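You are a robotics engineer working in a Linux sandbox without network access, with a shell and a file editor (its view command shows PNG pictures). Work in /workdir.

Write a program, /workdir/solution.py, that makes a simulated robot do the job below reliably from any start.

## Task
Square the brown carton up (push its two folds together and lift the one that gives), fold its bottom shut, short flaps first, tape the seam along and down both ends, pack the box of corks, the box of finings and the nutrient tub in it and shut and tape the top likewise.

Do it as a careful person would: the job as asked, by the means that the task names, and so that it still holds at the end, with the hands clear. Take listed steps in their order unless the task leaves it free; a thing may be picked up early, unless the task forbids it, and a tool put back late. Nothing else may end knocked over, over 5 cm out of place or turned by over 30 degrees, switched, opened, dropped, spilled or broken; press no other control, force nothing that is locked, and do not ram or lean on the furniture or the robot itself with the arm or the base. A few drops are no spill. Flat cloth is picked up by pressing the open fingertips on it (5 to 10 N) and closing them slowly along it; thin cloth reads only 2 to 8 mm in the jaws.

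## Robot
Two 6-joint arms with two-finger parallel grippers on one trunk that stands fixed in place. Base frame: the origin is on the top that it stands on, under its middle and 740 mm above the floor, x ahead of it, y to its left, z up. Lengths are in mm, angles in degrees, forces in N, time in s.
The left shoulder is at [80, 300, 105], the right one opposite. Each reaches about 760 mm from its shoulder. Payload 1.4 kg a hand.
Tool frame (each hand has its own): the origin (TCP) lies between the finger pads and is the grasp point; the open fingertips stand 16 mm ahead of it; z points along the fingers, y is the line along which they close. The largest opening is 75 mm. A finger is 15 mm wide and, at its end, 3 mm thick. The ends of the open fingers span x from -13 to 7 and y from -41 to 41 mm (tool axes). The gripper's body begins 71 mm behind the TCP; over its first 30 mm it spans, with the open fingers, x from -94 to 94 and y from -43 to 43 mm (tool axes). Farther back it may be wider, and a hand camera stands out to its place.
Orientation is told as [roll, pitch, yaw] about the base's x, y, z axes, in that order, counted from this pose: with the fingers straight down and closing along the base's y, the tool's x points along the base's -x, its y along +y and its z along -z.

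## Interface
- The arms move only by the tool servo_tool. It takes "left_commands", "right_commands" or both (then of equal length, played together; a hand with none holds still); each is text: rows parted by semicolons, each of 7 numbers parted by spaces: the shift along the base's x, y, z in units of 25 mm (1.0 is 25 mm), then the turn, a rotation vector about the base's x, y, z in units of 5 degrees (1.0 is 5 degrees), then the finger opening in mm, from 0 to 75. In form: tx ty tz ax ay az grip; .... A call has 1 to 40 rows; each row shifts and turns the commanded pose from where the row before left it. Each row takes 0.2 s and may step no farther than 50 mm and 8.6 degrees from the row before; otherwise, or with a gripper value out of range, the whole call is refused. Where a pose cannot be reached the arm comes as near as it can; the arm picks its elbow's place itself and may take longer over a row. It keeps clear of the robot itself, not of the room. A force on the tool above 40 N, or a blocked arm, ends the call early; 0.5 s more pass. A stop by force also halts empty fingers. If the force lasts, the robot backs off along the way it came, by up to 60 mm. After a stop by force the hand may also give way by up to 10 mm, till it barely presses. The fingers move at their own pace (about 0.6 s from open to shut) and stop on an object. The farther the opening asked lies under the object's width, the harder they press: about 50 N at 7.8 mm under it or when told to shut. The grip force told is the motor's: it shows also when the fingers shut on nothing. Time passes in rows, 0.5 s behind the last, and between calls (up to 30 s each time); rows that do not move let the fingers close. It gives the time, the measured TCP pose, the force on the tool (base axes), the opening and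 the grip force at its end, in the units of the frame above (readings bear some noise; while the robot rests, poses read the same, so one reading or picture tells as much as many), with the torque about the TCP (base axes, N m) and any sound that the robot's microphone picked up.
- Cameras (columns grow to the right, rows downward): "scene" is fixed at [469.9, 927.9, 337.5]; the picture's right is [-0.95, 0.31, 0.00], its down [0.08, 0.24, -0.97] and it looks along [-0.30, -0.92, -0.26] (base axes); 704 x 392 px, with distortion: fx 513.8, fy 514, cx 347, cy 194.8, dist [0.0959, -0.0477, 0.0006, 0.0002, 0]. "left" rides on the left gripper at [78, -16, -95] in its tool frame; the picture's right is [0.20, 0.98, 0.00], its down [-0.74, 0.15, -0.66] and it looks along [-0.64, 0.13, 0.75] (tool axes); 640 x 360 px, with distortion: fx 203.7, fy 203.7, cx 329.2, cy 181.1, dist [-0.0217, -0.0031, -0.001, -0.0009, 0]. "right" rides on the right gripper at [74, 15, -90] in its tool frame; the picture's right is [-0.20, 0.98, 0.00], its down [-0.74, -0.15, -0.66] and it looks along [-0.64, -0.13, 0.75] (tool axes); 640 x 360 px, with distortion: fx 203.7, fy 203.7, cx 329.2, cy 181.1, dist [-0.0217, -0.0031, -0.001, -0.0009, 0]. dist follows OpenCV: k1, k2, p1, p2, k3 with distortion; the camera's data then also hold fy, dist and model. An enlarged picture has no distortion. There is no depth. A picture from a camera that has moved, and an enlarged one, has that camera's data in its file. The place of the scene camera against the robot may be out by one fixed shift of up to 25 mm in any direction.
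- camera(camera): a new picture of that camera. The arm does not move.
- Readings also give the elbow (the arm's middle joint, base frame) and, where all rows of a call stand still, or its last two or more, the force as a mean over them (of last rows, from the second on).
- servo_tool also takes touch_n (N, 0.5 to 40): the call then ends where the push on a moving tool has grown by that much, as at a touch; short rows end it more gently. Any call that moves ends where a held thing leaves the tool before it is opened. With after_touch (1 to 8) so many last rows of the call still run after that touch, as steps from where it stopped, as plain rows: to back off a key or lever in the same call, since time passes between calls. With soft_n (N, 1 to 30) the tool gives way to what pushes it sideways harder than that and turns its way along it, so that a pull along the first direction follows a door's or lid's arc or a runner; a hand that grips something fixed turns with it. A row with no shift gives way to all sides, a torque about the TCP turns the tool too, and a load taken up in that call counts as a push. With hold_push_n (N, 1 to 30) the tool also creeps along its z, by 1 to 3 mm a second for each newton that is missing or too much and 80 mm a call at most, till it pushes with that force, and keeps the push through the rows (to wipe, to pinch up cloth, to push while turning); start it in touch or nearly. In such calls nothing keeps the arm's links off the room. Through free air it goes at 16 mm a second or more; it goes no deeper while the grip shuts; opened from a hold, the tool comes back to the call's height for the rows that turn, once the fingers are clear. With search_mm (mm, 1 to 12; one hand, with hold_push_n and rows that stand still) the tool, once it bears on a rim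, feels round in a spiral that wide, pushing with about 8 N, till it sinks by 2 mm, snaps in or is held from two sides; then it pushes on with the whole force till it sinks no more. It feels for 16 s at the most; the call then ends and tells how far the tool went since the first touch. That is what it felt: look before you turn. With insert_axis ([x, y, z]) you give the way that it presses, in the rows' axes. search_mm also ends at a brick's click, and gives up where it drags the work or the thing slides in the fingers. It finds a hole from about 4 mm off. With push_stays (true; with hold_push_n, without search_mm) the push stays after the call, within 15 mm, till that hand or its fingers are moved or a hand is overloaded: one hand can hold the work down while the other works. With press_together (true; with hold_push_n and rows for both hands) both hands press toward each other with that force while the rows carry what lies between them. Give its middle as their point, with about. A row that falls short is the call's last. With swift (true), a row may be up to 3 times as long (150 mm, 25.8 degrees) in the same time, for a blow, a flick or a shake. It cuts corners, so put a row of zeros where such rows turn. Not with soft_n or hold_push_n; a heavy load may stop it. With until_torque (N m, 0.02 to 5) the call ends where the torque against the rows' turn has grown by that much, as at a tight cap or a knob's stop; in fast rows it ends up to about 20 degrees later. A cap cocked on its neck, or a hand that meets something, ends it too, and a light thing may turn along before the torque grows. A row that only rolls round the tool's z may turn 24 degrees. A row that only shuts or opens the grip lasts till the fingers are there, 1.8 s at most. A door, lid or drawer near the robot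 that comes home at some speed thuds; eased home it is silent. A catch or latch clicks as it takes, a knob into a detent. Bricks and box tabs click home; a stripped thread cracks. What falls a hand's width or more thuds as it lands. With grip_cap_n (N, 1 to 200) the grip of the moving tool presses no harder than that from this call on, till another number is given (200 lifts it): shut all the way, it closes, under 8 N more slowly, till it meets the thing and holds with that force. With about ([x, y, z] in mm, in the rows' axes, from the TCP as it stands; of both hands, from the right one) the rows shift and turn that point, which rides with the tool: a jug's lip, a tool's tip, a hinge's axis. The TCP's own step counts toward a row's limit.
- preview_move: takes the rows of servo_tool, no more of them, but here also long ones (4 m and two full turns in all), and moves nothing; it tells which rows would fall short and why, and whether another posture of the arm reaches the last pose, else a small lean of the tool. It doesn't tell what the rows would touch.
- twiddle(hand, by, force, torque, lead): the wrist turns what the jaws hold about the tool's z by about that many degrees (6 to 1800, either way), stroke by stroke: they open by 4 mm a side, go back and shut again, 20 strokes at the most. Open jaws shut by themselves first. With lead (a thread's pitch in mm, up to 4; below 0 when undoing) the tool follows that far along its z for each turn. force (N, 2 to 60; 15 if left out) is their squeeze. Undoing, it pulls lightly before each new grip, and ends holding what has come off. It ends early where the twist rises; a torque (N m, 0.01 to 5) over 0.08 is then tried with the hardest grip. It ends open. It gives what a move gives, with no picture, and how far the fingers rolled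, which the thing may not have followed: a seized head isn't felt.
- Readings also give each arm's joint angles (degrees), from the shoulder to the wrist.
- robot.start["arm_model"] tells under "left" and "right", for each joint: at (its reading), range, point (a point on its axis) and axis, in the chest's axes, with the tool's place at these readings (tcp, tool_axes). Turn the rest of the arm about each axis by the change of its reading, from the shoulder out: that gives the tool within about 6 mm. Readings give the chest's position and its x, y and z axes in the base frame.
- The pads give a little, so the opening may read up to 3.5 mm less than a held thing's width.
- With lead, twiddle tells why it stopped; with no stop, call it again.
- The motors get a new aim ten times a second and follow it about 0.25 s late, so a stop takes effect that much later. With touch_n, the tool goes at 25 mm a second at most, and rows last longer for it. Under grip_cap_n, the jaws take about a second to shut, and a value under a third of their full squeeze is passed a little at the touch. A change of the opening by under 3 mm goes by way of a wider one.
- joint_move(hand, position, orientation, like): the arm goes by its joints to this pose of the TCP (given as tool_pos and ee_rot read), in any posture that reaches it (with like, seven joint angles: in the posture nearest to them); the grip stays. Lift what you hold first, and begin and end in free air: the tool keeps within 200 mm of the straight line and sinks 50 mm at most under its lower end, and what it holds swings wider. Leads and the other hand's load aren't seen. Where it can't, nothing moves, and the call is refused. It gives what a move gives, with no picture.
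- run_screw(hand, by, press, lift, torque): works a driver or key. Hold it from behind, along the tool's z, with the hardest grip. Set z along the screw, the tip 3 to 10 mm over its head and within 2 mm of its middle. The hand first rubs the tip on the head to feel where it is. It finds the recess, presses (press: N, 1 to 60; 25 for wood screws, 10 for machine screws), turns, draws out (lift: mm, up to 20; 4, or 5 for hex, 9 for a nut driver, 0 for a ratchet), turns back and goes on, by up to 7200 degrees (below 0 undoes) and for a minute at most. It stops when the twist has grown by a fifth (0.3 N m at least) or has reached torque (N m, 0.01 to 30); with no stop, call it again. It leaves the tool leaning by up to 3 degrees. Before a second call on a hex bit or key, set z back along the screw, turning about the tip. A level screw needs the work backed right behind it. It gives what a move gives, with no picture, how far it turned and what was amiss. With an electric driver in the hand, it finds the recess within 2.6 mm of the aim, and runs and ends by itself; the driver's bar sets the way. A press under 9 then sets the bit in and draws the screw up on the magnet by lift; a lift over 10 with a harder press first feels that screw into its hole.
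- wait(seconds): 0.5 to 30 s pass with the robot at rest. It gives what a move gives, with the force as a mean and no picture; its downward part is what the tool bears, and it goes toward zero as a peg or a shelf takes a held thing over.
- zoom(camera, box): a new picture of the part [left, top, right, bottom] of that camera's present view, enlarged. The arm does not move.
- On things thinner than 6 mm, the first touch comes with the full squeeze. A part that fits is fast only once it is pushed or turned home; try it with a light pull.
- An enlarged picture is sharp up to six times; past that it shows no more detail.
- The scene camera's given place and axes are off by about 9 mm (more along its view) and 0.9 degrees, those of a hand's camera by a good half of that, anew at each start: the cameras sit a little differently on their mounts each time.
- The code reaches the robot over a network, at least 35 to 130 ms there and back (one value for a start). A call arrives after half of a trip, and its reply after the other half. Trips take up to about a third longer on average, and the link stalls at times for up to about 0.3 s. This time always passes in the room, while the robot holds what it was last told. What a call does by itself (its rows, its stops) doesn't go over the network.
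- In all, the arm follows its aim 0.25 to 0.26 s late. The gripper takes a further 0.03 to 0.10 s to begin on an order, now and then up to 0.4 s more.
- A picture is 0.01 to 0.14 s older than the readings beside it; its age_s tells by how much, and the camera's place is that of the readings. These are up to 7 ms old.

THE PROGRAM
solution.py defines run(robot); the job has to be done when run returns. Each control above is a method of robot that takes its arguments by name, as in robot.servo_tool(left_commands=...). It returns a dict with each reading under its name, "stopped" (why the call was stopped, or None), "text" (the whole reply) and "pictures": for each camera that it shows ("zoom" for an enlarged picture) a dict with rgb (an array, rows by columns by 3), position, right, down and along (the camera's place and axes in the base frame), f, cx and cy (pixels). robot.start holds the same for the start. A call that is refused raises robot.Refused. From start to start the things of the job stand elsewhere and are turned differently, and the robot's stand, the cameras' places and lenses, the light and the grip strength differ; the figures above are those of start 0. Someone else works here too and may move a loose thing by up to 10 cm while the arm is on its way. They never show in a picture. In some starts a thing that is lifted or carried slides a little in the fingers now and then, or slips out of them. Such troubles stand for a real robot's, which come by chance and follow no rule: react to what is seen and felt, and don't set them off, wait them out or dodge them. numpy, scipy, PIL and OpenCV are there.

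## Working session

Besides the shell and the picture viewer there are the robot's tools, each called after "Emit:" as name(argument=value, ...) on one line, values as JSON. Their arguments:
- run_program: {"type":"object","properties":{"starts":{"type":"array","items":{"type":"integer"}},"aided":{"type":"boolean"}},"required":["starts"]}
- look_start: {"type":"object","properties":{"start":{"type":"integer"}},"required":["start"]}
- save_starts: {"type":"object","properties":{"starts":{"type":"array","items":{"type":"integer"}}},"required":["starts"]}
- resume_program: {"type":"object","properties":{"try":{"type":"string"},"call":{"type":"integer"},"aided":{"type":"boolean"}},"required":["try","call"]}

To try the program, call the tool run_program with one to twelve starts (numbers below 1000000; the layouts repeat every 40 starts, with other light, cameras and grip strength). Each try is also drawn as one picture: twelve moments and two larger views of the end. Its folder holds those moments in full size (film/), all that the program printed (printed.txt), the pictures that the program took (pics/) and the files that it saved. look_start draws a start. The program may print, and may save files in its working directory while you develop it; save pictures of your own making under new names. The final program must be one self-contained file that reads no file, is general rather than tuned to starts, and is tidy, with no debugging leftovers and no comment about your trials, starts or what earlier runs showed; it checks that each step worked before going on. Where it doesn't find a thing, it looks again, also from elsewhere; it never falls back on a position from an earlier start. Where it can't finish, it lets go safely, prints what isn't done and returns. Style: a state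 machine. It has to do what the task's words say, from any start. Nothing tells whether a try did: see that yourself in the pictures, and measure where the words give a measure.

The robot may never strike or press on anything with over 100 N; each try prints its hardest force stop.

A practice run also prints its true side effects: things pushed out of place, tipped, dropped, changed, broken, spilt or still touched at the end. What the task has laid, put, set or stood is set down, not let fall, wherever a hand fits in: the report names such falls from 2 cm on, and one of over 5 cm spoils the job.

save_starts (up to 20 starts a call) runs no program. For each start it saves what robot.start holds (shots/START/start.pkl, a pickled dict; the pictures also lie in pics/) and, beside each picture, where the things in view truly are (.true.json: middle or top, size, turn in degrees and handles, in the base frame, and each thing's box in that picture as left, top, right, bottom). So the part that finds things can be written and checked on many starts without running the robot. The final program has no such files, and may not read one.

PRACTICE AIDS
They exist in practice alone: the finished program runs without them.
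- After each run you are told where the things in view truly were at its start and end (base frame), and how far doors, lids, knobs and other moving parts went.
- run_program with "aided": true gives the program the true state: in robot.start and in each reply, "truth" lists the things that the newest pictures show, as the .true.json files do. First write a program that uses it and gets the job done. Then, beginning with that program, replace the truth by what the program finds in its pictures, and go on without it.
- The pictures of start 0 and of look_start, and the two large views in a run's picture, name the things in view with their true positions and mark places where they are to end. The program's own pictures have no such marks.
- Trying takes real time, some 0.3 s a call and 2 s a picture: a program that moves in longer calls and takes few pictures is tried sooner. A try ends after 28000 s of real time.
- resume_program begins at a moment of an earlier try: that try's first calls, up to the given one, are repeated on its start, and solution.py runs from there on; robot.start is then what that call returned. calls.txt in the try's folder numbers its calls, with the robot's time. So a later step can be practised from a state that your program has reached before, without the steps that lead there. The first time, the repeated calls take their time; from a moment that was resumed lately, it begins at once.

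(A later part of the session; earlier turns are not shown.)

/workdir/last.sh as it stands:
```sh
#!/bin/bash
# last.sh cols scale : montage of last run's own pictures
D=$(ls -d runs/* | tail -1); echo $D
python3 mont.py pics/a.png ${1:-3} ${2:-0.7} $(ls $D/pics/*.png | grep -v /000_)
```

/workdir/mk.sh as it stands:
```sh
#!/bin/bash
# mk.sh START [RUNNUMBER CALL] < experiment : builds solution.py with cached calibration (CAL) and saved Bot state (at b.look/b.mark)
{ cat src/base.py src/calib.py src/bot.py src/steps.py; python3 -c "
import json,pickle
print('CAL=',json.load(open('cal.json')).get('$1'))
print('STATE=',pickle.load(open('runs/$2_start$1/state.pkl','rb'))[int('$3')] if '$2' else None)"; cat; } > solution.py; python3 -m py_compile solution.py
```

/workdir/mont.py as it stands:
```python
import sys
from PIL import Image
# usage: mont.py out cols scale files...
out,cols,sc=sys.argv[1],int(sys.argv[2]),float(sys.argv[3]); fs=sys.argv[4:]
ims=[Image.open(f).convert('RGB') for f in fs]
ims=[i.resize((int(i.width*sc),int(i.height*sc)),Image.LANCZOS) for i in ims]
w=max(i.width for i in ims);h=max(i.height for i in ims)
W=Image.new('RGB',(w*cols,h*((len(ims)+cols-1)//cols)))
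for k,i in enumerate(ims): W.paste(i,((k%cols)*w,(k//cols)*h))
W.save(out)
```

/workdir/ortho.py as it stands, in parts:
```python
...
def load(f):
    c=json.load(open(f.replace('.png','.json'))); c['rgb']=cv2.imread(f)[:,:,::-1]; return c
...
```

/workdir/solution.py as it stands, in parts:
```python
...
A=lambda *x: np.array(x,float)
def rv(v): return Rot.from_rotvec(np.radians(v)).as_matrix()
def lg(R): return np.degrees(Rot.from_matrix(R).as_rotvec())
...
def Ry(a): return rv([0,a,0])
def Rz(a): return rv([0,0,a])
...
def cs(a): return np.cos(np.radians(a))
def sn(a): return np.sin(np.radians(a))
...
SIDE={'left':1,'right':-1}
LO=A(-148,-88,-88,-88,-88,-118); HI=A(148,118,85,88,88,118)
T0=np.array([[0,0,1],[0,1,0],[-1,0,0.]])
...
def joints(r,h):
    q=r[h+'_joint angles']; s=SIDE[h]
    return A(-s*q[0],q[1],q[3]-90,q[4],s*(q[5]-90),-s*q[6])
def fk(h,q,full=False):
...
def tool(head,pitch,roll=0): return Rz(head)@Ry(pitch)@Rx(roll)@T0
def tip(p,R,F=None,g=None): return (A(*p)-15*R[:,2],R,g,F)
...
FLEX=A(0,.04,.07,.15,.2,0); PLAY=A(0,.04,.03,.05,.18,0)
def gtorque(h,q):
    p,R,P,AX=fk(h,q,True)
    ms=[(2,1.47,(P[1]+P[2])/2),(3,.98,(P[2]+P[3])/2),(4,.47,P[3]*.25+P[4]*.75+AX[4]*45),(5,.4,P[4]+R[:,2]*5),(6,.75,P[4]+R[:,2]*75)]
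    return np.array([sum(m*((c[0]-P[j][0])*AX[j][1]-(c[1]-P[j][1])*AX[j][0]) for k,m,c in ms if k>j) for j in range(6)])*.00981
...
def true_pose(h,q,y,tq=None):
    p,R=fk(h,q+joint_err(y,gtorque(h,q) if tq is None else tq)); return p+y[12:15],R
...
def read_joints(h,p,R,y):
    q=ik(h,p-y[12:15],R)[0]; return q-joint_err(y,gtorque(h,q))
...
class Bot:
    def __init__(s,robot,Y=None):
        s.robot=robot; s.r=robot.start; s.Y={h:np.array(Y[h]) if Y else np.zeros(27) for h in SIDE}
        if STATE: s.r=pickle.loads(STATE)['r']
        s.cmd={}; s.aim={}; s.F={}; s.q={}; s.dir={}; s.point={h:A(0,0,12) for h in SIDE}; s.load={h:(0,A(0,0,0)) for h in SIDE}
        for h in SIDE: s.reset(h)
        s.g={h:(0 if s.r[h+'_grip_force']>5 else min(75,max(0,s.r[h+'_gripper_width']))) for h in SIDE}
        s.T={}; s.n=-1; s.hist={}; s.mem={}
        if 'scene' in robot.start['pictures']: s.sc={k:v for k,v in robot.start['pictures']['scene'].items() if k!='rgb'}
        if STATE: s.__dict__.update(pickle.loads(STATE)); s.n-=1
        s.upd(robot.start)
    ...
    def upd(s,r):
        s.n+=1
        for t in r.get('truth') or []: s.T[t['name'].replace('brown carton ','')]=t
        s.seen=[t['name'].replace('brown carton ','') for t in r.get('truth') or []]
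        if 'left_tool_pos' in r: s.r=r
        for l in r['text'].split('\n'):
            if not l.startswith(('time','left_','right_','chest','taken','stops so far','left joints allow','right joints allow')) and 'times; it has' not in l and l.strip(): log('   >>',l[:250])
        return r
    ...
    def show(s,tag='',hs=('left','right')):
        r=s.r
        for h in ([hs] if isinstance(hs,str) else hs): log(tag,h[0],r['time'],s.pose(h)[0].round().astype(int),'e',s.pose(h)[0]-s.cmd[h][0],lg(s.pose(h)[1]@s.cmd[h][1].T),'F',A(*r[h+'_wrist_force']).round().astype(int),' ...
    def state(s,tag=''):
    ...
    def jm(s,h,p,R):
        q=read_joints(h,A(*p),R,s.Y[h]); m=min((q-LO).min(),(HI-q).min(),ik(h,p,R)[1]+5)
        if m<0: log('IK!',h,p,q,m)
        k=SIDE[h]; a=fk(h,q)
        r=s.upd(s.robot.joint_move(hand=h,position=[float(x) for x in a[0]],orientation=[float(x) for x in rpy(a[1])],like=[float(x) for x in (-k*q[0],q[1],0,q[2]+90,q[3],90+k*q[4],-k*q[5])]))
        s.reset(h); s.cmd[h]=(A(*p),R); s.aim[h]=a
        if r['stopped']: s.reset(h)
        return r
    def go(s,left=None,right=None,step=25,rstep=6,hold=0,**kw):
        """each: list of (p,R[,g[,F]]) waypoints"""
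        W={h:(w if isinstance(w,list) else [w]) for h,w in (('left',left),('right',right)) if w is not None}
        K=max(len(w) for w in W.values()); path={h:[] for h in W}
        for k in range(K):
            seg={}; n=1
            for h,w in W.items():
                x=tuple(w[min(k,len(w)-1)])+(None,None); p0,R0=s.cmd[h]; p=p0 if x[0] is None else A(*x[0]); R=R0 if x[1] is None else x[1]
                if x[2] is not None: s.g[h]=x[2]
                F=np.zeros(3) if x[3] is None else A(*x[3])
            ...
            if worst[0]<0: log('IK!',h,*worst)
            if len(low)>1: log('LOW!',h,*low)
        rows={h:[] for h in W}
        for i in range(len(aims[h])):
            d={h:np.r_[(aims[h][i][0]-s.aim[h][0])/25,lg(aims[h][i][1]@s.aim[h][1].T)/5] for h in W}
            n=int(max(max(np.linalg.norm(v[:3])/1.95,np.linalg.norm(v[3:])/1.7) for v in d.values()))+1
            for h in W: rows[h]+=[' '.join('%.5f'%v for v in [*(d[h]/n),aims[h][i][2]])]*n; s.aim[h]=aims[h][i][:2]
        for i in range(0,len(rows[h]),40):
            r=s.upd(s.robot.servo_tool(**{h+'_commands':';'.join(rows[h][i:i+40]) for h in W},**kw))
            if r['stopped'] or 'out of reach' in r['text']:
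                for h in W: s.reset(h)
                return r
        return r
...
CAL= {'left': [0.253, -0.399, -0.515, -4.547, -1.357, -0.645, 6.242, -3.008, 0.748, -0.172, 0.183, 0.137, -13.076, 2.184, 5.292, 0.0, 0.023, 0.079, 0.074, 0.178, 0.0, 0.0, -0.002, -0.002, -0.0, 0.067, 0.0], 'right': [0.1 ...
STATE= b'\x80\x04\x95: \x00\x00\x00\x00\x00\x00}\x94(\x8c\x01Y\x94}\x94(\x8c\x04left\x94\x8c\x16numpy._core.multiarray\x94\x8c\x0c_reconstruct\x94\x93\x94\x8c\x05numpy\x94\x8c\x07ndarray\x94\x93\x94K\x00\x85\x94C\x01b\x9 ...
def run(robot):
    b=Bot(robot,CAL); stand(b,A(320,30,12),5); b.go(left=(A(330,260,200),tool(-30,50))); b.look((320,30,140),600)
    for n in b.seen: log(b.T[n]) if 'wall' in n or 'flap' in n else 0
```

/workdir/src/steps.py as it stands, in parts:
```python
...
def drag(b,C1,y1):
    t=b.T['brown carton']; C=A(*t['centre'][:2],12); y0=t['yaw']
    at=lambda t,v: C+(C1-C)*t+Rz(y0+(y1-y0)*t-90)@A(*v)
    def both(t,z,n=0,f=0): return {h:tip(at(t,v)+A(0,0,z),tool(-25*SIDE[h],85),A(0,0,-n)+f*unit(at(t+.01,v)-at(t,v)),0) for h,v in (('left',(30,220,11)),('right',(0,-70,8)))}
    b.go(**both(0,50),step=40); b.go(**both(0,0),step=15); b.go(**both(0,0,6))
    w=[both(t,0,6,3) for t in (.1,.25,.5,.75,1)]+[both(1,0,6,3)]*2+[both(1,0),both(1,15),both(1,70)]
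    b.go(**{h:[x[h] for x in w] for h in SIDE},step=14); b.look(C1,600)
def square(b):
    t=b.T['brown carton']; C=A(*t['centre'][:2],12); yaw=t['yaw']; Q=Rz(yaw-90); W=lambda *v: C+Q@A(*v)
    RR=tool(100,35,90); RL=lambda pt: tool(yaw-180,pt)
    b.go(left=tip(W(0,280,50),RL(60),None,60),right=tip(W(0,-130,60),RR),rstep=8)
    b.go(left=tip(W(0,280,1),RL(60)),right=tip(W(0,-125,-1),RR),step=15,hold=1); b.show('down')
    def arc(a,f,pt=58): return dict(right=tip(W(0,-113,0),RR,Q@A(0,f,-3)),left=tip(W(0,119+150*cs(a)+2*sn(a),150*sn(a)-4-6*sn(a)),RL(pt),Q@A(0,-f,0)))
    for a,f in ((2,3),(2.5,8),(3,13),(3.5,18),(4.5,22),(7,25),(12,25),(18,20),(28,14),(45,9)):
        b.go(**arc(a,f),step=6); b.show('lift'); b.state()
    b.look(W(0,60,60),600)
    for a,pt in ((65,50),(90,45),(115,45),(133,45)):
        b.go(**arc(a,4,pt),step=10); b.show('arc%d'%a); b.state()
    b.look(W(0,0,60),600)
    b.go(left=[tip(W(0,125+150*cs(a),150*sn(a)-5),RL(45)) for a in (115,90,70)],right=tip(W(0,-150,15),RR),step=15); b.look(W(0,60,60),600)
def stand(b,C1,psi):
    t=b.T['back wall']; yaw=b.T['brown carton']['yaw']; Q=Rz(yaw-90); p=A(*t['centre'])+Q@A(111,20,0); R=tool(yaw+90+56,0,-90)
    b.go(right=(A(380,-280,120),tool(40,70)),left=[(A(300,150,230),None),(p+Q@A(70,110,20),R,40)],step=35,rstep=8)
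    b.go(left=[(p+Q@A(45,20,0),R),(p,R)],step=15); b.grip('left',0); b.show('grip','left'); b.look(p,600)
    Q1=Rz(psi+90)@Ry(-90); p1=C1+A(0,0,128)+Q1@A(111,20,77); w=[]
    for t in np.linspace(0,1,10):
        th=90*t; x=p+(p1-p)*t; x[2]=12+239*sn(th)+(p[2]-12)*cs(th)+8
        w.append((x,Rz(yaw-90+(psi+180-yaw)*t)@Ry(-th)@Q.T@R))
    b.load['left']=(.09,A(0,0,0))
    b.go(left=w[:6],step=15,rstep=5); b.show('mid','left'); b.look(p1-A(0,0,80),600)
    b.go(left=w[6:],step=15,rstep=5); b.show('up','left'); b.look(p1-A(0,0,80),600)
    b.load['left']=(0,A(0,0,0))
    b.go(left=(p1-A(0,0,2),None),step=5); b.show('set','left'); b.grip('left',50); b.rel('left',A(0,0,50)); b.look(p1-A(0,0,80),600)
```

```bash
cd /workdir && D=$(./last.sh 3 0.7); cut -c1-200 $D/log.txt
```

```text
IK! left -89.81375479482551 [455.7 213.3 185. ] [  9.6  79.7 -73.2 177.8 -79.8  90.6]
IK! left -94.36908962357771 [477.9 150.4 170.7] [   1.6   83.   -76.4 -182.4  -87.8   90.6]
   >> left hand out of reach, approached as far as the arm can: row 19 (row 19: joint 4 at its end (1 is at the shoulder); short by 12.0 mm and 9.0 degrees)
grip l 98.8 [614 223 270] e [ 2.4  0.4 -0.7] [-0.   0.1 -0. ] F [-3 -5  2] w 0.0
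look  t 98.8 btf=-1 bw=101 C[399 -22  14] y125 t0 fbf=1 ftf=0 I[436   4  91] y125 ltf=1 lw=78
== call 50 
IK! left -58.66322074592827 [513.5 131.5 206.7] [ -1.   56.2  -6.2 -97.1 -81.7 176.7]
   >> left hand out of reach, approached as far as the arm can: row 5 (row 5: joint 4, 6 at its end (1 is at the shoulder); short by 7.0 mm and 3.0 degrees)
mid l 100.6 [602 197 239] e [0. 0. 0.] [0. 0. 0.] F [ 2 -1  2] w 0.0
look  t 100.6 btf=-1 bw=101 C[399 -22  14] y125 t0 fbf=1 ftf=0 I[436   4  91] y125 ltf=1 lw=78 rw=78
== call 52 
IK! left -51.519653720223005 [579.5 177.9 245.4] [   4.3   40.7   -9.1  -10.1  -84.6 -169.5]
   >> left hand out of reach, approached as far as the arm can: row 8 (row 8: joint 6 at its end (1 is at the shoulder); short by 3.0 mm and 3.0 degrees)
up l 102.9 [581 182 247] e [0. 0. 0.] [0. 0. 0.] F [-2 -1  1] w 0.0
look  t 102.9 btf=-1 bw=101 C[399 -22  14] y125 t0 fbf=1 ftf=0 I[436   4  91] y125 ltf=1 lw=78 rw=78
== call 54 
IK! left -34.23039867402386 [306.8 -48.5 249. ] [-41.6   3.3  54.6 -57.6 -39.  152.2]
set l 118.8 [314 -53 221] e [  7.   -4.4 -28.2] [-3.7 34.2 -5.5] F [0 4 0] w 0.0
IK! left -34.23039867402386 [306.8 -48.5 249. ] [-41.6   3.3  54.6 -57.6 -39.  152.2]
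IK! left -34.23039867402386 [306.8 -48.5 274. ] [-41.6  -1.3  51.8 -50.2 -39.  152.2]
look  t 121.0 bbf=1 btf=0 bw=115 C[ 336 -146   15] y175 t1 fbf=1 ftf=0 I[ 340 -100   91] y175 ltf=1 lw=64 rbf=0 rw=64
== call 59 
IK! left -28.158330197672228 [307.6 -38.2 295.7] [-42.1  -6.5  52.  -47.2 -35.5 146.2]
look  t 127.8 bbf=1 btf=0 bw=115 C[ 336 -146   15] y175 t1 fbf=1 ftf=0 I[339 -99  91] y175 ltf=1 lw=64 rw=64
== call 61 
{'name': 'brown carton left top flap', 'centre': [407.0, -235.0, 87.0], 'handles': [[404.0, -265.0, 87.0]], 'moves': 'turns', 'axis': [0.43, -0.05, -0.9], 'pivot': [411.0, -197.0, 86.0], 'now': 1.4, '
{'name': 'brown carton front top flap', 'centre': [329.0, -234.0, 17.0], 'handles': [[326.0, -264.0, 18.0]], 'moves': 'turns', 'axis': [-1.0, 0.08, 0.0], 'pivot': [332.0, -196.0, 16.0], 'now': 0.1, 's
{'name': 'brown carton back top flap', 'centre': [264.0, -226.0, 156.0], 'handles': [[262.0, -256.0, 157.0]], 'moves': 'turns', 'axis': [1.0, -0.08, 0.0], 'pivot': [268.0, -188.0, 155.0], 'now': -0.6,
{'name': 'brown carton left wall', 'centre': [415.0, -150.0, 85.0], 'moves': 'turns', 'axis': [0.08, 1.0, -0.02], 'pivot': [381.0, -146.0, 152.0], 'now': 64.5, 'shut_open': [90.0, 0.0]}
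{'name': 'brown carton back wall', 'centre': [272.0, -137.0, 154.0], 'moves': 'turns', 'axis': [0.08, 1.0, -0.02], 'pivot': [162.0, -128.0, 152.0], 'now': 115.5, 'shut_open': [90.0, 0.0]}
{'name': 'brown carton right top flap', 'centre': [186.0, -217.0, 85.0], 'handles': [[183.0, -247.0, 86.0]], 'moves': 'turns', 'axis': [-0.43, 0.05, 0.9], 'pivot': [189.0, -179.0, 85.0], 'now': 0.0, '
{'name': 'brown carton left bottom flap', 'centre': [422.0, -66.0, 83.0], 'handles': [[414.0, -35.0, 104.0]], 'moves': 'turns', 'axis': [-0.43, 0.05, 0.9], 'pivot': [419.0, -104.0, 84.0], 'now': 0.0, 
{'name': 'brown carton right wall', 'centre': [192.0, -132.0, 84.0], 'moves': 'turns', 'axis': [0.08, 1.0, -0.02], 'pivot': [226.0, -137.0, 17.0], 'now': 64.5, 'shut_open': [90.0, 0.0]}
{'name': 'brown carton front bottom flap', 'centre': [343.0, -57.0, 14.0], 'handles': [[381.0, -30.0, 14.0]], 'moves': 'turns', 'axis': [1.0, -0.08, 0.0], 'pivot': [340.0, -95.0, 14.0], 'now': 1.2, 's
{'name': 'brown carton back bottom flap', 'centre': [279.0, -49.0, 151.0], 'handles': [[246.0, -16.0, 150.0]], 'moves': 'turns', 'axis': [-1.0, 0.08, 0.0], 'pivot': [276.0, -87.0, 153.0], 'now': 1.1, 
```

View /workdir/pics/a.png

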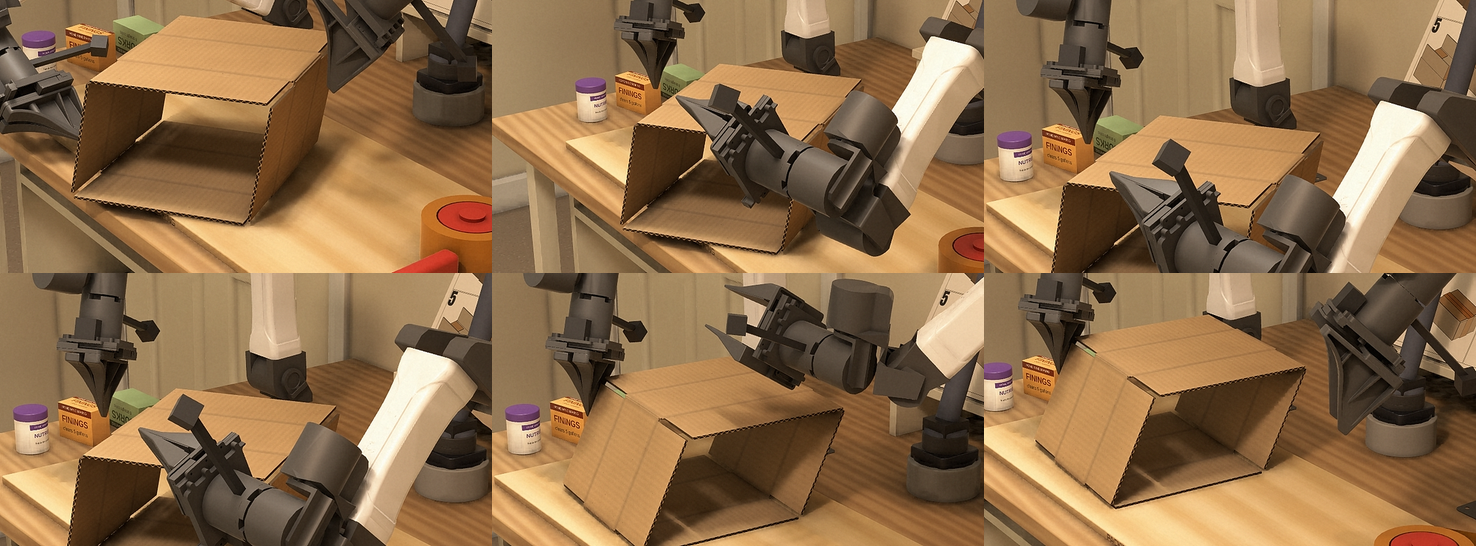

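```bash
cd /workdir && cat > src/bot.py <<'E'
KP=A(80,80,80,10,10,10)
def log(*a):
    with open('log.txt','a') as f: print(*a,file=f)
class Trouble(Exception): pass
def spheres(h,Q,g=75,held=None):
    """Centres (poses x balls x 3) and radii of balls that cover the arm."""
    Q=np.radians(np.atleast_2d(Q)); turn=lambda k,a: Rot.from_rotvec(np.outer(Q[:,k],np.eye(3)[a])).as_matrix(); out=[]; rad=[]
    def add(p,R,balls): B=A(*balls); out.append(p[:,None]+np.einsum('nij,kj->nki',R,B[:,:3])); rad.append(B[:,3])
    R=turn(0,2); p=A(60,300*SIDE[h],105)+R@A(20,0,0); R=R@turn(1,1); add(p,R,[(0,0,z,38) for z in (110,160,210,264)])
    p=p+R@A(0,0,264); R=R@turn(2,1); add(p,R,[(x,0,60,36) for x in (45,95,145,195,245)])
    p=p+R@A(245,0,60); R=R@turn(3,1); add(p,R,[(74,0,60,42),(35,0,35,35)])
    p=p+R@A(74,0,0); R=R@turn(4,2)@turn(5,0); add(p,R,[(x,0,0,34) for x in (-10,30,65)])
    p=p+R@A(166.3,0,-44); R=R@T0; w=g/2; k=-16*SIDE[h]
    add(p,R,[(x,s*y,z,r) for s in (1,-1) for x,y,z,r in ((0,w+1,9,7),(-8,w+4,-10,14),(-10,w+10,-35,17),(-40,w+10,-35,17),(-75,w+12,-50,18),(-10,25+1.5*w,-62,20),(-45,25+1.5*w,-62,20),(-76,25+1.5*w,-62,20))]+[(-10,0,-65,20),(-76,0,-65,20),(88,k,-105,19),(55,k,-108,10),(25,k,-108,10)]+list(held or []))
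    return np.concatenate(out,1),np.concatenate(rad)
def box_distance(X,c,half,yaw):
    d=np.abs((X-c)@Rz(yaw))-half; return np.linalg.norm(np.maximum(d,0),axis=-1)+np.minimum(d.max(-1),0)
FIXED=[(A(0,0,-488),A(2000,2000,500),0),(A(0,0,30),A(55,55,50),0),(A(-15,0,400),A(40,25,500),0),(A(-650,0,0),A(500,2000,2000),0)]
class Bot:
    def __init__(s,robot,Y=None):
        s.robot=robot; s.r=robot.start; s.Y={h:np.array(Y[h]) if Y else np.zeros(27) for h in SIDE}
        if STATE: s.r=pickle.loads(STATE)['r']
        s.cmd={}; s.aim={}; s.F={}; s.q={}; s.dir={}; s.point={h:A(0,0,12) for h in SIDE}; s.load={h:(0,A(0,0,0)) for h in SIDE}
        for h in SIDE: s.reset(h)
        s.g={h:75 for h in SIDE}; s.held={h:None for h in SIDE}; s.boxes={}
        s.T={}; s.n=-1; s.hist={}; s.mem={}
        if 'scene' in robot.start['pictures']: s.sc={k:v for k,v in robot.start['pictures']['scene'].items() if k!='rgb'}
        if STATE: s.__dict__.update(pickle.loads(STATE)); s.n-=1
        s.upd(robot.start)
    def save(s):
        s.hist[s.n]=pickle.dumps({**{k:v for k,v in s.__dict__.items() if k not in ('robot','hist','r')},'r':{k:v for k,v in s.r.items() if k not in ('pictures','truth')}})
        pickle.dump(s.hist,open('state.pkl','wb'))
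    def mark(s,tag=''): s.save(); log('== call',s.n,tag)
    def reset(s,h): s.cmd[h]=s.pose(h); s.q[h]=joints(s.r,h); s.aim[h]=fk(h,s.q[h]); s.F[h]=np.zeros(3); s.dir[h]=np.zeros(6)
    def upd(s,r):
        s.n+=1
        for t in r.get('truth') or []: s.T[t['name'].replace('brown carton ','')]=t
        s.seen=[t['name'].replace('brown carton ','') for t in r.get('truth') or []]
        if 'left_tool_pos' in r: s.r=r
        for l in r['text'].split('\n'):
            if not l.startswith(('time','left_','right_','chest','taken','stops so far','left joints allow','right joints allow')) and 'times; it has' not in l and l.strip(): log('   >>',l[:250])
        return r
    def pose(s,h): return true_pose(h,joints(s.r,h),s.Y[h])
    def show(s,tag='',hs=('left','right')):
        r=s.r; I=lambda v: ' '.join('%d'%round(x) for x in v); o=[]
        for h in ([hs] if isinstance(hs,str) else hs):
            (p,R),(p0,R0)=s.pose(h),s.cmd[h]; k=s.point[h]; o.append('%s(%s) e(%s) r(%s) F(%s) w%d'%(h[0].upper(),I(p+R@k),I(p+R@k-p0-R0@k),I(lg(R@R0.T)),I(r[h+'_wrist_force']),r[h+'_gripper_width']))
        log(tag,*o,'|',s.angles())
    def angles(s):
        o=[]
        for n,t in sorted(s.T.items()):
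            if n not in s.seen or n in ('back wall',) or n=='right wall' and 'left wall' in s.seen: continue
            if 'now' in t and (abs(t['now'])>1.5): o.append(''.join(w[0] for w in n.split()[:2])+'=%d'%t['now'])
            elif n=='brown carton': o.append('C(%d %d %d) y%d t%d'%(*t['centre'],t['yaw'],t['tilt']))
            elif n=='inside': o.append('I(%d %d %d) y%d'%(*t['top'],t['yaw']))
        return ' '.join(o)
    def joints_for(s,h,p,R):
        q=read_joints(h,A(*p),R,s.Y[h]); return q,min((q-LO).min(),(HI-q).min(),q[2]+75)
    def go(s,left=None,right=None,step=25,rstep=6,**kw):
        """each: list of (p,R[,g[,F]]) waypoints"""
        W={h:(w if isinstance(w,list) else [w]) for h,w in (('left',left),('right',right)) if w is not None}
        path={h:[] for h in W}; worst={h:(0,) for h in W}
        for k in range(max(len(w) for w in W.values())):
            seg={}; n=1
            for h,w in W.items():
                x=tuple(w[min(k,len(w)-1)])+(None,None); p0,R0=s.cmd[h]; p=p0 if x[0] is None else A(*x[0]); R=R0 if x[1] is None else x[1]
                if x[2] is not None: s.g[h]=x[2]
                F=np.zeros(3) if x[3] is None else A(*x[3])
                d=p-p0; a=lg(R@R0.T); seg[h]=(p0,R0,d,a,s.F[h],F); s.cmd[h]=(p,R)
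                n=int(max(n,np.ceil(np.linalg.norm(d)/step-1e-6),np.ceil(np.linalg.norm(a)/rstep-1e-6),np.ceil(np.linalg.norm(F-s.F[h])/3))); s.F[h]=F
            for h,(p,R,d,a,F0,F1) in seg.items():
                for t in np.arange(1,n+1)/n:
                    q,m=s.joints_for(h,p+d*t,rv(a*t)@R); path[h].append((q,s.g[h],F0+(F1-F0)*t))
                    if m-4<worst[h][0]: worst[h]=(m-4,(p+d*t).round(),q.round())
        for h in W:
            if worst[h][0]<0: log('IK!',h,'margin %d'%(worst[h][0]+4),*worst[h][1:])
            if worst[h][0]<-14: raise Trouble('out of reach')
            X,rad=spheres(h,[x[0] for x in path[h]],s.g[h]); z=(X[...,2]-rad)[:,rad>15].min()
            if z<6: log('LOW!',h,round(z))
        return s.play(path,**kw)
    def play(s,path,hold=0,ok=False,**kw):
        aims={h:[] for h in path}; N=max(len(w) for w in path.values())+hold
        for h,w in path.items():
            for q,g,F in w+w[-1:]*(N-len(w)):
                s.dir[h]=np.clip(s.dir[h]+(q-s.q[h])/.25,-1,1); s.q[h]=q
                p,R,P,AX=fk(h,q,True); pt=p+R@s.point[h]; mass,com=s.load[h]
                tq=np.array([(np.cross(pt-P[j],F)+np.cross(p+R@com-P[j],A(0,0,9.81*mass)))@AX[j] for j in range(6)])/1000
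                tg=np.abs(gtorque(h,q)-tq)
                q=q+np.degrees(tq/KP)+FLEX*tq+s.dir[h]*(A(.38,.28,.28,.6,.7,.8)+A(.11,.11,.11,.3,.3,.3)*tg)-A(0,0,.22,0,0,0)
                aims[h].append((*fk(h,np.clip(q,LO+.5,HI-.5)),g))
        rows={h:[] for h in path}
        for i in range(N):
            d={h:np.r_[(aims[h][i][0]-s.aim[h][0])/25,lg(aims[h][i][1]@s.aim[h][1].T)/5] for h in path}
            n=int(max(max(np.linalg.norm(v[:3])/1.95,np.linalg.norm(v[3:])/1.7) for v in d.values()))+1
            for h in path: rows[h]+=[' '.join('%.5f'%v for v in [*(d[h]/n),aims[h][i][2]])]*n; s.aim[h]=aims[h][i][:2]
        for i in range(0,len(rows[h]),40):
            r=s.upd(s.robot.servo_tool(**{h+'_commands':';'.join(rows[h][i:i+40]) for h in path},**kw))
            if r['stopped'] or 'out of reach' in r['text']:
                for h in path: s.reset(h)
                if not ok: raise Trouble('stopped')
                return r
        return r
    def clearance(s,h,Q):
        o='left' if h=='right' else 'right'; true=lambda k,Q: np.atleast_2d(Q)+s.Y[k][:6]
        X,rad=spheres(h,true(h,Q),s.g[h],s.held[h]); X=X+s.Y[h][12:15]; Z,zr=spheres(o,true(o,s.q[o]),s.g[o],s.held[o]); Z=Z[0]+s.Y[o][12:15]
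        d=np.min([box_distance(X,*k) for k in FIXED+list(s.boxes.values())],0)
        d=np.minimum(d,(np.linalg.norm(X[:,:,None]-Z,axis=-1)-zr).min(-1)-15)
        own=np.minimum(box_distance(X[:,11:],A(60,300*SIDE[h],60),A(50,45,85),0),(np.linalg.norm(X[:,11:,None]-X[:,None,:4],axis=-1)-38).min(-1))
        d[:,11:]=np.minimum(d[:,11:],own+5)
        return (d-rad).min(1)
    def route(s,h,q1):
        q0=s.q[h]; wt=A(7,7,6,5.8,5.8,5.8); dist=lambda a,b: np.linalg.norm((a-b)*wt,axis=-1); c0,c1=s.clearance(h,[q0,q1])
        def free(a,b):
            Q=np.linspace(a,b,int(dist(a,b)/18)+2)
            return (s.clearance(h,Q)>np.minimum(22,np.minimum(c0-3+.1*dist(Q,q0),c1-3+.1*dist(Q,q1)))).all()
        if free(q0,q1): return [q0,q1]
        rng=np.random.default_rng(0); t=rng.uniform(0,1,(400,1)).round(1)
        V=np.clip(q0+(q1-q0)*t+rng.normal(0,1,(400,6))*rng.uniform(3,35,(400,1)),np.maximum(LO+8,A(-100,-50,-65,-99,-75,-200)),np.minimum(HI-8,A(100,99,99,99,75,200)))
        V=V[s.clearance(h,V)>22]; V=V[np.argsort(dist(V,q0)+dist(V,q1))][:150]; first=[]; last=[]
        for v in V:
            a,b=free(q0,v),free(v,q1)
            if a and b: return [q0,v,q1]
            first+=[v]*int(a); last+=[v]*int(b)
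            for u,w in ([(v,w) for w in last[:6]] if a else [(u,v) for u in first[:6]] if b else []):
                if free(u,w): return [q0,u,w,q1]
        log('ROUTE!',h,c0,c1); raise Trouble('no way')
    def move(s,h,p,R,g=None,F=None,speed=1):
        q1,m=s.joints_for(h,p,R)
        if m<4: log('IK!',h,'margin %d'%m,A(*p).round(),q1.round())
        if m<-5: raise Trouble('out of reach')
        if g is not None: s.g[h]=g
        V=s.route(h,q1); path=[]
        for a,b in zip(V,V[1:]): path+=[(q,s.g[h],np.zeros(3)) for q in np.linspace(a,b,int(np.linalg.norm((b-a)*A(1.1,1.1,1,.9,.9,.9))/7/speed)+2)[1:]]
        s.cmd[h]=(A(*p),R); s.F[h]=np.zeros(3); return s.play({h:path})
    def grip(s,h,g,**kw): return s.go(**{h:(None,None,g)},**kw)
    def rel(s,h,d,**kw): return s.go(**{h:(s.cmd[h][0]+d,None)},**kw)
    def wait(s,t=.5): return s.upd(s.robot.wait(seconds=t))
    def cam(s,c): return s.upd(s.robot.camera(camera=c))['pictures'][c]
    def look(s,p,size=500,tag=''):
        if not hasattr(s,'sc'): s.sc=s.robot.start['pictures'].get('scene') or s.cam('scene')
        c=s.sc; d=A(*p)-c['position']; z=d@c['along']; u=c['cx']+c['f']*d@c['right']/z; v=c['cy']+c['f']*d@c['down']/z; w=min(350,c['f']*size/2/z); hh=w*392/704
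        u=np.clip(u,w,704-w); v=np.clip(v,hh,392-hh)
        r=s.upd(s.robot.zoom(camera='scene',box=[int(u-w),int(v-hh),int(u+w),int(v+hh)])); s.mark('%s t=%d %s'%(tag,s.r['time'],s.angles()))
        return r['pictures'].get('zoom')
def run(robot):
    b=Bot(robot,CAL)
    try: main(b)
    except Trouble as e: log('TROUBLE!',e); b.show(); b.look((330,0,120),700)
E
cat > dry.py <<'E'
import os,pickle,sys
src=open('/workdir/solution.py').read(); os.makedirs('/tmp/dry',exist_ok=True); os.chdir('/tmp/dry'); open('log.txt','w'); G={}; exec(src,G)
class Fake:
    Refused=Exception
    def __init__(s):
        s.start=pickle.load(open('/workdir/shots/%s/start.pkl'%sys.argv[1],'rb'))
        if G['STATE']: s.start.update(pickle.loads(G['STATE'])['r'])
        else:
            import json; s.start['truth']=sum((json.load(open('/workdir/shots/%s/pics/000_%s.true.json'%(sys.argv[1],c)))['things'] for c in ('left','right','scene')),[])
        s.start.update(text='',stopped=None)
    def __getattr__(s,n): return lambda **k: s.start
G['run'](Fake()); print('dry:',''.join(l for l in open('log.txt') if '!' in l) or 'ok')
E
echo 'python3 dry.py $1' >> mk.sh
python3 - <<'E'
s=open('/workdir/src/steps.py').read()
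s=s[:s.index('def square')]+'''def square(b):
    t=b.T['brown carton']; C=A(*t['centre'][:2],12); yaw=t['yaw']; Q=Rz(yaw-90); W=lambda *v: C+Q@A(*v)
    RR=tool(min(yaw,102),31,90); RL=lambda pt: tool(yaw-180,pt)
    b.go(left=tip(W(0,280,50),RL(60),None,60),right=tip(W(0,-130,60),RR),rstep=8)
    b.go(left=tip(W(0,280,3),RL(60)),right=tip(W(0,-125,-1),RR),step=15,hold=1); b.show('down')
    def arc(a,f,pt=58): return dict(right=tip(W(0,-116,0),RR,Q@A(0,f*.9,-3)),left=tip(W(0,121+150*cs(a)+2*sn(a),150*sn(a)-4-8*sn(a)),RL(pt),Q@A(0,-f,0)))
    for a,f in ((2,3),(2.5,10),(3,17),(4.5,23),(7,25),(12,24),(18,18),(28,11),(45,6)):
        b.go(**arc(a,f),step=6)
    b.show('lifted')
    for a,pt in ((65,50),(90,45),(115,45),(133,45)):
        b.go(**arc(a,3,pt),step=10)
    b.show('over'); b.look(W(0,0,60),600); b.wait(3)
    b.go(left=[arc(a,0,45)['left'] for a in (115,100,85,70)],right=[tip(W(0,-116,0),RR)]*3+[tip(W(0,-150,15),RR)],step=15); b.show('free')
    b.go(right=(A(400,-330,130),tool(30,70)),left=tip(W(0,150,50),RL(45)),step=35,rstep=8)
    K=W(330,114,0); b.go(left=[tip(K+Rz(a)@Q@A(-330,0,45),Rz(a)@RL(45)) for a in (0,5,10,16,10)],step=12); b.look(W(0,-60,60),600)
def stand(b,C1,psi):
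    t=b.T['back wall']; yaw=b.T['brown carton']['yaw']; Q=Rz(yaw-90); p=A(*t['centre'])+Q@A(111,20,0); R=tool(yaw+90+56,0,-90)
    b.boxes['carton']=(A(*t['centre'][:2],90),A(130,130,80),yaw-90); b.rel('left',Q@A(0,30,30))
    b.move('left',p+Q@A(50,0,0),R,40)
    b.go(left=(p,R),step=15); b.grip('left',0); b.show('grip','left'); b.look(p,600)
    Q1=Rz(psi+90)@Ry(-90); p1=C1+A(0,0,128)+Q1@A(111,20,77); w=[]
    for t in np.linspace(0,1,10):
        th=90*t; x=p+(p1-p)*t; x[2]=12+239*sn(th)+(p[2]-12)*cs(th)+8
        w.append((x,Rz(yaw-90+(psi+180-yaw)*t)@Ry(-th)@Q.T@R))
    b.load['left']=(.09,A(0,0,0))
    b.go(left=w[:6],step=15,rstep=5); b.show('mid','left'); b.look(p1-A(0,0,80),600)
    b.go(left=w[6:],step=15,rstep=5); b.show('up','left'); b.look(p1-A(0,0,80),600)
    b.load['left']=(0,A(0,0,0))
    b.go(left=(p1-A(0,0,2),None),step=5); b.show('set','left'); b.grip('left',50); b.rel('left',A(0,0,50)); b.look(p1-A(0,0,80),600)
'''
open('/workdir/src/steps.py','w').write(s)
E
./mk.sh 11 020 21 <<'E'
def main(b):
    drag(b,A(335,-35,12),104); square(b); stand(b,A(320,30,12),5)
E
```

```text
dry: IK! left margin -108 [511. 142.  23.] [  -5.   97.  -76. -196.  -58.   91.]
TROUBLE! out of reach
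```

Emit:
resume_program(try="020_start11", call=21, aided=true)

```text
start 11: the program ran to its end; ended at 98 s after 28 calls; force stops 0; side effects: none; picture: runs/022_start11/film.png
truly, at the start (base frame, mm): brown carton middle [348.0, -25.0, 14.0], turned 89.0 degrees; box of corks middle [232.0, -215.0, 37.0], turned -86.0 degrees; brown carton inside top [392.0, -26.0, 91.0], turned 89.0 degrees; box of finings middle [322.0, -229.0, 40.0], turned 103.0 degrees; nutrient tub middle [421.0, -181.0, 44.0], turned -148.0 degrees; red tape gun middle [329.0, 363.0, 41.0], turned -176.0 degrees; brown carton right bottom flap middle [435.0, 159.0, 16.0], turned to -0.0 degrees (shut 90.0, open 0.0); brown carton right wall middle [350.0, 160.0, 16.0], turned to 2.0 degrees (shut 90.0, open 0.0); brown carton back wall middle [350.0, 125.0, 23.0], turned to 178.0 degrees (shut 90.0, open 0.0); brown carton back bottom flap middle [438.0, 124.0, 23.0], turned to 0.0 degrees (shut 90.0, open 0.0); brown carton back top flap middle [261.0, 126.0, 23.0], turned to 0.0 degrees (shut 90.0, open 0.0); brown carton left bottom flap middle [432.0, -61.0, 20.0], turned to 0.0 degrees (shut 90.0, open 0.0); brown carton left wall middle [347.0, -60.0, 20.0], turned to 2.0 degrees (shut 90.0, open 0.0); packing board middle [329.0, 50.0, 6.0], turned 89.0 degrees; brown carton left top flap middle [262.0, -59.0, 20.0], turned to 0.0 degrees (shut 90.0, open 0.0); brown carton front bottom flap middle [436.0, -26.0, 14.0], turned to 0.0 degrees (shut 90.0, open 0.0)
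truly, at the end (base frame, mm): brown carton middle [339.0, -118.0, 14.0], turned 94.0 degrees; brown carton inside top [383.0, -115.0, 91.0], turned 94.0 degrees; box of finings middle [308.0, -479.0, 28.0], turned 104.0 degrees; nutrient tub middle [394.0, -480.0, 32.0], turned -148.0 degrees; brown carton right wall middle [330.0, -4.0, 91.0], turned to 87.8 degrees (shut 90.0, open 0.0); brown carton right bottom flap middle [415.0, 2.0, 90.0], turned to 0.4 degrees (shut 90.0, open 0.0); packing board middle [329.0, 50.0, 6.0], turned 89.0 degrees; brown carton left bottom flap middle [431.0, -221.0, 91.0], turned to 0.0 degrees (shut 90.0, open 0.0); brown carton left wall middle [347.0, -227.0, 91.0], turned to 87.8 degrees (shut 90.0, open 0.0); brown carton right top flap middle [245.0, -10.0, 90.0], turned to -0.0 degrees (shut 90.0, open 0.0); brown carton left top flap middle [262.0, -233.0, 91.0], turned to 0.0 degrees (shut 90.0, open 0.0); brown carton back wall middle [338.0, -113.0, 167.0], turned to 92.2 degrees (shut 90.0, open 0.0); brown carton back bottom flap middle [427.0, -106.0, 167.0], turned to 0.0 degrees (shut 90.0, open 0.0); brown carton front bottom flap middle [427.0, -112.0, 15.0], turned to 1.2 degrees (shut 90.0, open 0.0); brown carton back top flap middle [250.0, -119.0, 167.0], turned to 0.0 degrees (shut 90.0, open 0.0); brown carton front top flap middle [250.0, -125.0, 14.0], turned to 1.1 degrees (shut 90.0, open 0.0)
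truly, parts that move: brown carton right bottom flap turns from 90 (shut) to 0 (open) degrees: -0 at the start, -0 to 0.4 on the way, 0.4 at the end; brown carton right wall turns from 90 (shut) to 0 (open) degrees: 2 at the start, 2 to 135 on the way, 87.8 at the end; brown carton back wall turns from 90 (shut) to 0 (open) degrees: 178 at the start, 45 to 178 on the way, 92.2 at the end; brown carton back bottom flap turns from 90 (shut) to 0 (open) degrees: 0 at the start, 0 to 0 on the way, 0 at the end; brown carton back top flap turns from 90 (shut) to 0 (open) degrees: 0 at the start, 0 to 0 on the way, 0 at the end; brown carton left bottom flap turns from 90 (shut) to 0 (open) degrees: 0 at the start, 0 to 0 on the way, 0 at the end; brown carton left wall turns from 90 (shut) to 0 (open) degrees: 2 at the start, 2 to 135 on the way, 87.8 at the end; brown carton left top flap turns from 90 (shut) to 0 (open) degrees: 0 at the start, 0 to 0 on the way, 0 at the end
```

```bash
cd /workdir && D=$(./last.sh 3 0.7); cut -c1-200 $D/log.txt
```

```text
== call 26  t=59 I(393 -26 91) y95 lw=2
down L(351 256 20) e(-2 -1 2) r(0 1 0) F(0 0 6) w59 R(343 -149 14) e(-3 4 1) r(0 3 -1) F(0 -2 4) w0 | I(393 -26 91) y95 lw=2
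lifted L(358 202 121) e(6 -3 10) r(-1 -2 0) F(0 8 3) w59 R(340 -135 14) e(-6 9 1) r(0 2 0) F(2 -5 1) w0 | I(391 -19 91) y93 lw=44
over L(357 0 129) e(8 3 15) r(-1 -2 1) F(0 8 7) w59 R(341 -137 14) e(-5 6 0) r(0 2 0) F(1 -4 1) w0 | I(380 -5 95) y98 lw=135
== call 42  t=83 C(334 -15 19) y98 t3 I(380 -5 95) y98 lw=135
free L(351 150 148) e(0 -1 5) r(0 -1 0) F(1 0 2) w59 R(347 -174 27) e(1 3 -2) r(0 1 -1) F(-3 2 1) w0 | C(334 -16 14) y98 t0 I(378 -9 91) y98 lw=87
== call 47  t=97 C(339 -118 14) y94 t0 I(383 -115 91) y94 lw=88
IK! left margin -96 [497. -83. 167.] [ -25.   85.  -76. -184.  -83.   91.]
TROUBLE! out of reach
 L(358 61 94) e(6 -2 4) r(0 -2 1) F(-2 0 -2) w59 R(403 -326 119) e(-1 2 0) r(-1 0 -2) F(0 -1 -2) w0 | C(339 -118 14) y94 t0 I(383 -115 91) y94 lw=87
== call 49  t=98 C(339 -118 14) y94 t0 I(383 -115 91) y94 lw=87
```

View /workdir/pics/a.png

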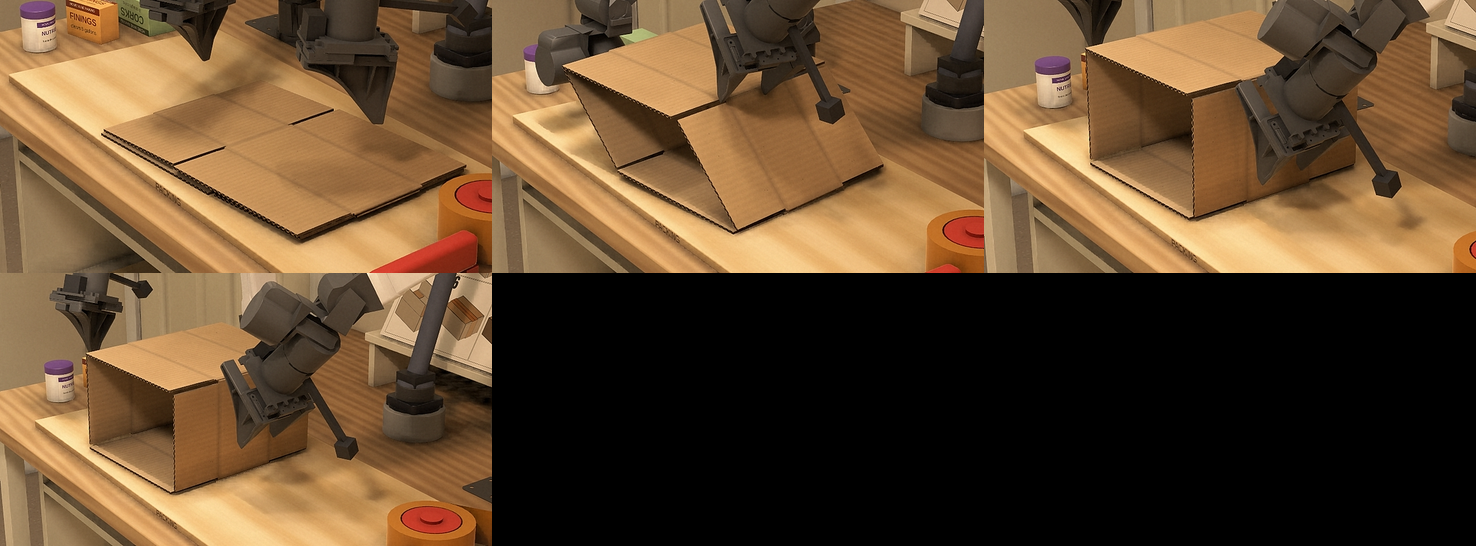

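```bash
cd /workdir && python3 - <<'E'
s=open('/workdir/src/steps.py').read()
s='''def truth_pose(b):
    """front wall frame: x to bottom flaps, y A->B, z inward"""
    T={n:b.T[n] for n in b.seen}; a=T['left wall']['now'] if 'left wall' in T else T['right wall']['now'] if 'right wall' in T else 180-b.T['back wall']['now']
    d=A(0,cs(a),sn(a)); n=A(0,sn(a),-cs(a)); o=A(0,0,2); M={'front':A(0,0,0),'left':o+A(0,-110,0)+75*d-2*n,'right':o+A(0,110,0)+75*d+2*n,'back':2*o+150*d}; X=[]; Y=[]
    for k,t in T.items():
        w=k.split()
        if k=='brown carton': X.append(M['front']); Y.append(t['centre'])
        elif k=='inside': X.append(A(44.5,0,77)); Y.append(t['top'])
        elif w[-1]=='wall': X.append(M[w[0]]); Y.append(t['centre'])
        elif w[-1]=='flap': X.append(M[w[0]]+A((47 if w[0] in('left','right') else 50.5)*(1 if w[1]=='bottom' else -1),0,0)); Y.append(t['pivot'])
    X=A(*X); Y=A(*Y); R=Rot.align_vectors(Y-Y.mean(0),X-X.mean(0))[0].as_matrix(); p=Y.mean(0)-R@X.mean(0)
    return p,R,a,p+R@(o+75*d)
def lying(b): p,R,a,c=truth_pose(b); return A(*p[:2],12),np.degrees(np.arctan2(R[1,1],R[0,1]))
'''+s
s=s.replace("t=b.T['brown carton']; C=A(*t['centre'][:2],12); y0=t['yaw']","C,y0=lying(b)").replace("t=b.T['brown carton']; C=A(*t['centre'][:2],12); yaw=t['yaw']","C,yaw=lying(b)").replace("yaw=b.T['brown carton']['yaw']","yaw=lying(b)[1]")
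s=s.replace("+[both(1,0,6,3)]*2+[both(1,0),both(1,15),both(1,70)]","+[both(1,0,6,3)]*2\n    b.show('press'); b.go(**{h:[x[h] for x in w] for h in SIDE},step=14); b.show('dragged'); w=[both(1,0),both(1,15),both(1,70)]")
open('/workdir/src/steps.py','w').write(s)
E
./mk.sh 11 022 26 <<'E'
def main(b):
    drag(b,A(335,-35,12),105); square(b); stand(b,A(320,30,12),5)
E
```

```text
<string>:294: RuntimeWarning: Mean of empty slice.
numpy/_core/_methods.py:144: RuntimeWarning: invalid value encountered in scalar divide
  ret = ret.dtype.type(ret / rcount)
Traceback (most recent call last):
  File "/workdir/dry.py", line 12, in <module>
    G['run'](Fake()); print('dry:',''.join(l for l in open('log.txt') if '!' in l) or 'ok')
    ~~~~~~~~^^^^^^^^
  File "<string>", line 282, in run
  File "<string>", line 343, in main
  File "<string>", line 304, in drag
  File "<string>", line 296, in lying
  File "<string>", line 294, in truth_pose
  File "scipy/spatial/transform/_rotation.pyx", line 3510, in scipy.spatial.transform._rotation.Rotation.align_vectors
ValueError: Expected input `a` to have shape (3,) or (N, 3), got (0,)
```

Emit:
resume_program(try="022_start11", call=26, aided=true)

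```text
start 11: the program ran to its end; ended at 125 s after 39 calls; force stops 0; side effects: none; picture: runs/023_start11/film.png
truly, at the start (base frame, mm): brown carton middle [348.0, -25.0, 14.0], turned 89.0 degrees; box of corks middle [232.0, -215.0, 37.0], turned -86.0 degrees; brown carton inside top [392.0, -26.0, 91.0], turned 89.0 degrees; box of finings middle [322.0, -229.0, 40.0], turned 103.0 degrees; nutrient tub middle [421.0, -181.0, 44.0], turned -148.0 degrees; red tape gun middle [329.0, 363.0, 41.0], turned -176.0 degrees; brown carton right bottom flap middle [435.0, 159.0, 16.0], turned to -0.0 degrees (shut 90.0, open 0.0); brown carton right wall middle [350.0, 160.0, 16.0], turned to 2.0 degrees (shut 90.0, open 0.0); brown carton back wall middle [350.0, 125.0, 23.0], turned to 178.0 degrees (shut 90.0, open 0.0); brown carton back bottom flap middle [438.0, 124.0, 23.0], turned to 0.0 degrees (shut 90.0, open 0.0); brown carton back top flap middle [261.0, 126.0, 23.0], turned to 0.0 degrees (shut 90.0, open 0.0); brown carton left bottom flap middle [432.0, -61.0, 20.0], turned to 0.0 degrees (shut 90.0, open 0.0); brown carton left wall middle [347.0, -60.0, 20.0], turned to 2.0 degrees (shut 90.0, open 0.0); packing board middle [329.0, 50.0, 6.0], turned 89.0 degrees; brown carton left top flap middle [262.0, -59.0, 20.0], turned to 0.0 degrees (shut 90.0, open 0.0); brown carton front bottom flap middle [436.0, -26.0, 14.0], turned to 0.0 degrees (shut 90.0, open 0.0)
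truly, at the end (base frame, mm): brown carton middle [323.0, 101.0, 139.0], turned -174.0 degrees; box of corks middle [222.0, -473.0, 25.0], turned -88.0 degrees; box of finings middle [308.0, -479.0, 28.0], turned 104.0 degrees; nutrient tub middle [394.0, -480.0, 32.0], turned -148.0 degrees; brown carton back bottom flap middle [331.0, -53.0, 227.0], turned to -0.8 degrees (shut 90.0, open 0.0); brown carton right bottom flap middle [216.0, 13.0, 223.0], turned to -0.0 degrees (shut 90.0, open 0.0); brown carton back wall middle [331.0, -53.0, 138.0], turned to 92.7 degrees (shut 90.0, open 0.0); brown carton front bottom flap middle [323.0, 100.0, 227.0], turned to 0.3 degrees (shut 90.0, open 0.0); brown carton right wall middle [216.0, 12.0, 138.0], turned to 87.3 degrees (shut 90.0, open 0.0); brown carton left bottom flap middle [437.0, 35.0, 223.0], turned to 1.3 degrees (shut 90.0, open 0.0); brown carton left wall middle [438.0, 35.0, 138.0], turned to 87.3 degrees (shut 90.0, open 0.0); brown carton back top flap middle [331.0, -53.0, 50.0], turned to 0.1 degrees (shut 90.0, open 0.0); brown carton front top flap middle [323.0, 100.0, 50.0], turned to 0.2 degrees (shut 90.0, open 0.0); brown carton left top flap middle [438.0, 35.0, 54.0], turned to 0.0 degrees (shut 90.0, open 0.0); packing board middle [329.0, 50.0, 6.0], turned 89.0 degrees
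truly, parts that move: brown carton right bottom flap turns from 90 (shut) to 0 (open) degrees: -0 at the start, -0 to -0 on the way, -0 at the end; brown carton right wall turns from 90 (shut) to 0 (open) degrees: 2 at the start, 2 to 135 on the way, 87.3 at the end; brown carton back wall turns from 90 (shut) to 0 (open) degrees: 178 at the start, 45 to 178 on the way, 92.7 at the end; brown carton back bottom flap turns from 90 (shut) to 0 (open) degrees: 0 at the start, -1.7 to 1.5 on the way, -0.8 at the end; brown carton back top flap turns from 90 (shut) to 0 (open) degrees: 0 at the start, 0 to 0.1 on the way, 0.1 at the end; brown carton left bottom flap turns from 90 (shut) to 0 (open) degrees: 0 at the start, 0 to 1.4 on the way, 1.3 at the end; brown carton left wall turns from 90 (shut) to 0 (open) degrees: 2 at the start, 2 to 135 on the way, 87.3 at the end; brown carton left top flap turns from 90 (shut) to 0 (open) degrees: 0 at the start, 0 to 0 on the way, 0 at the end
```

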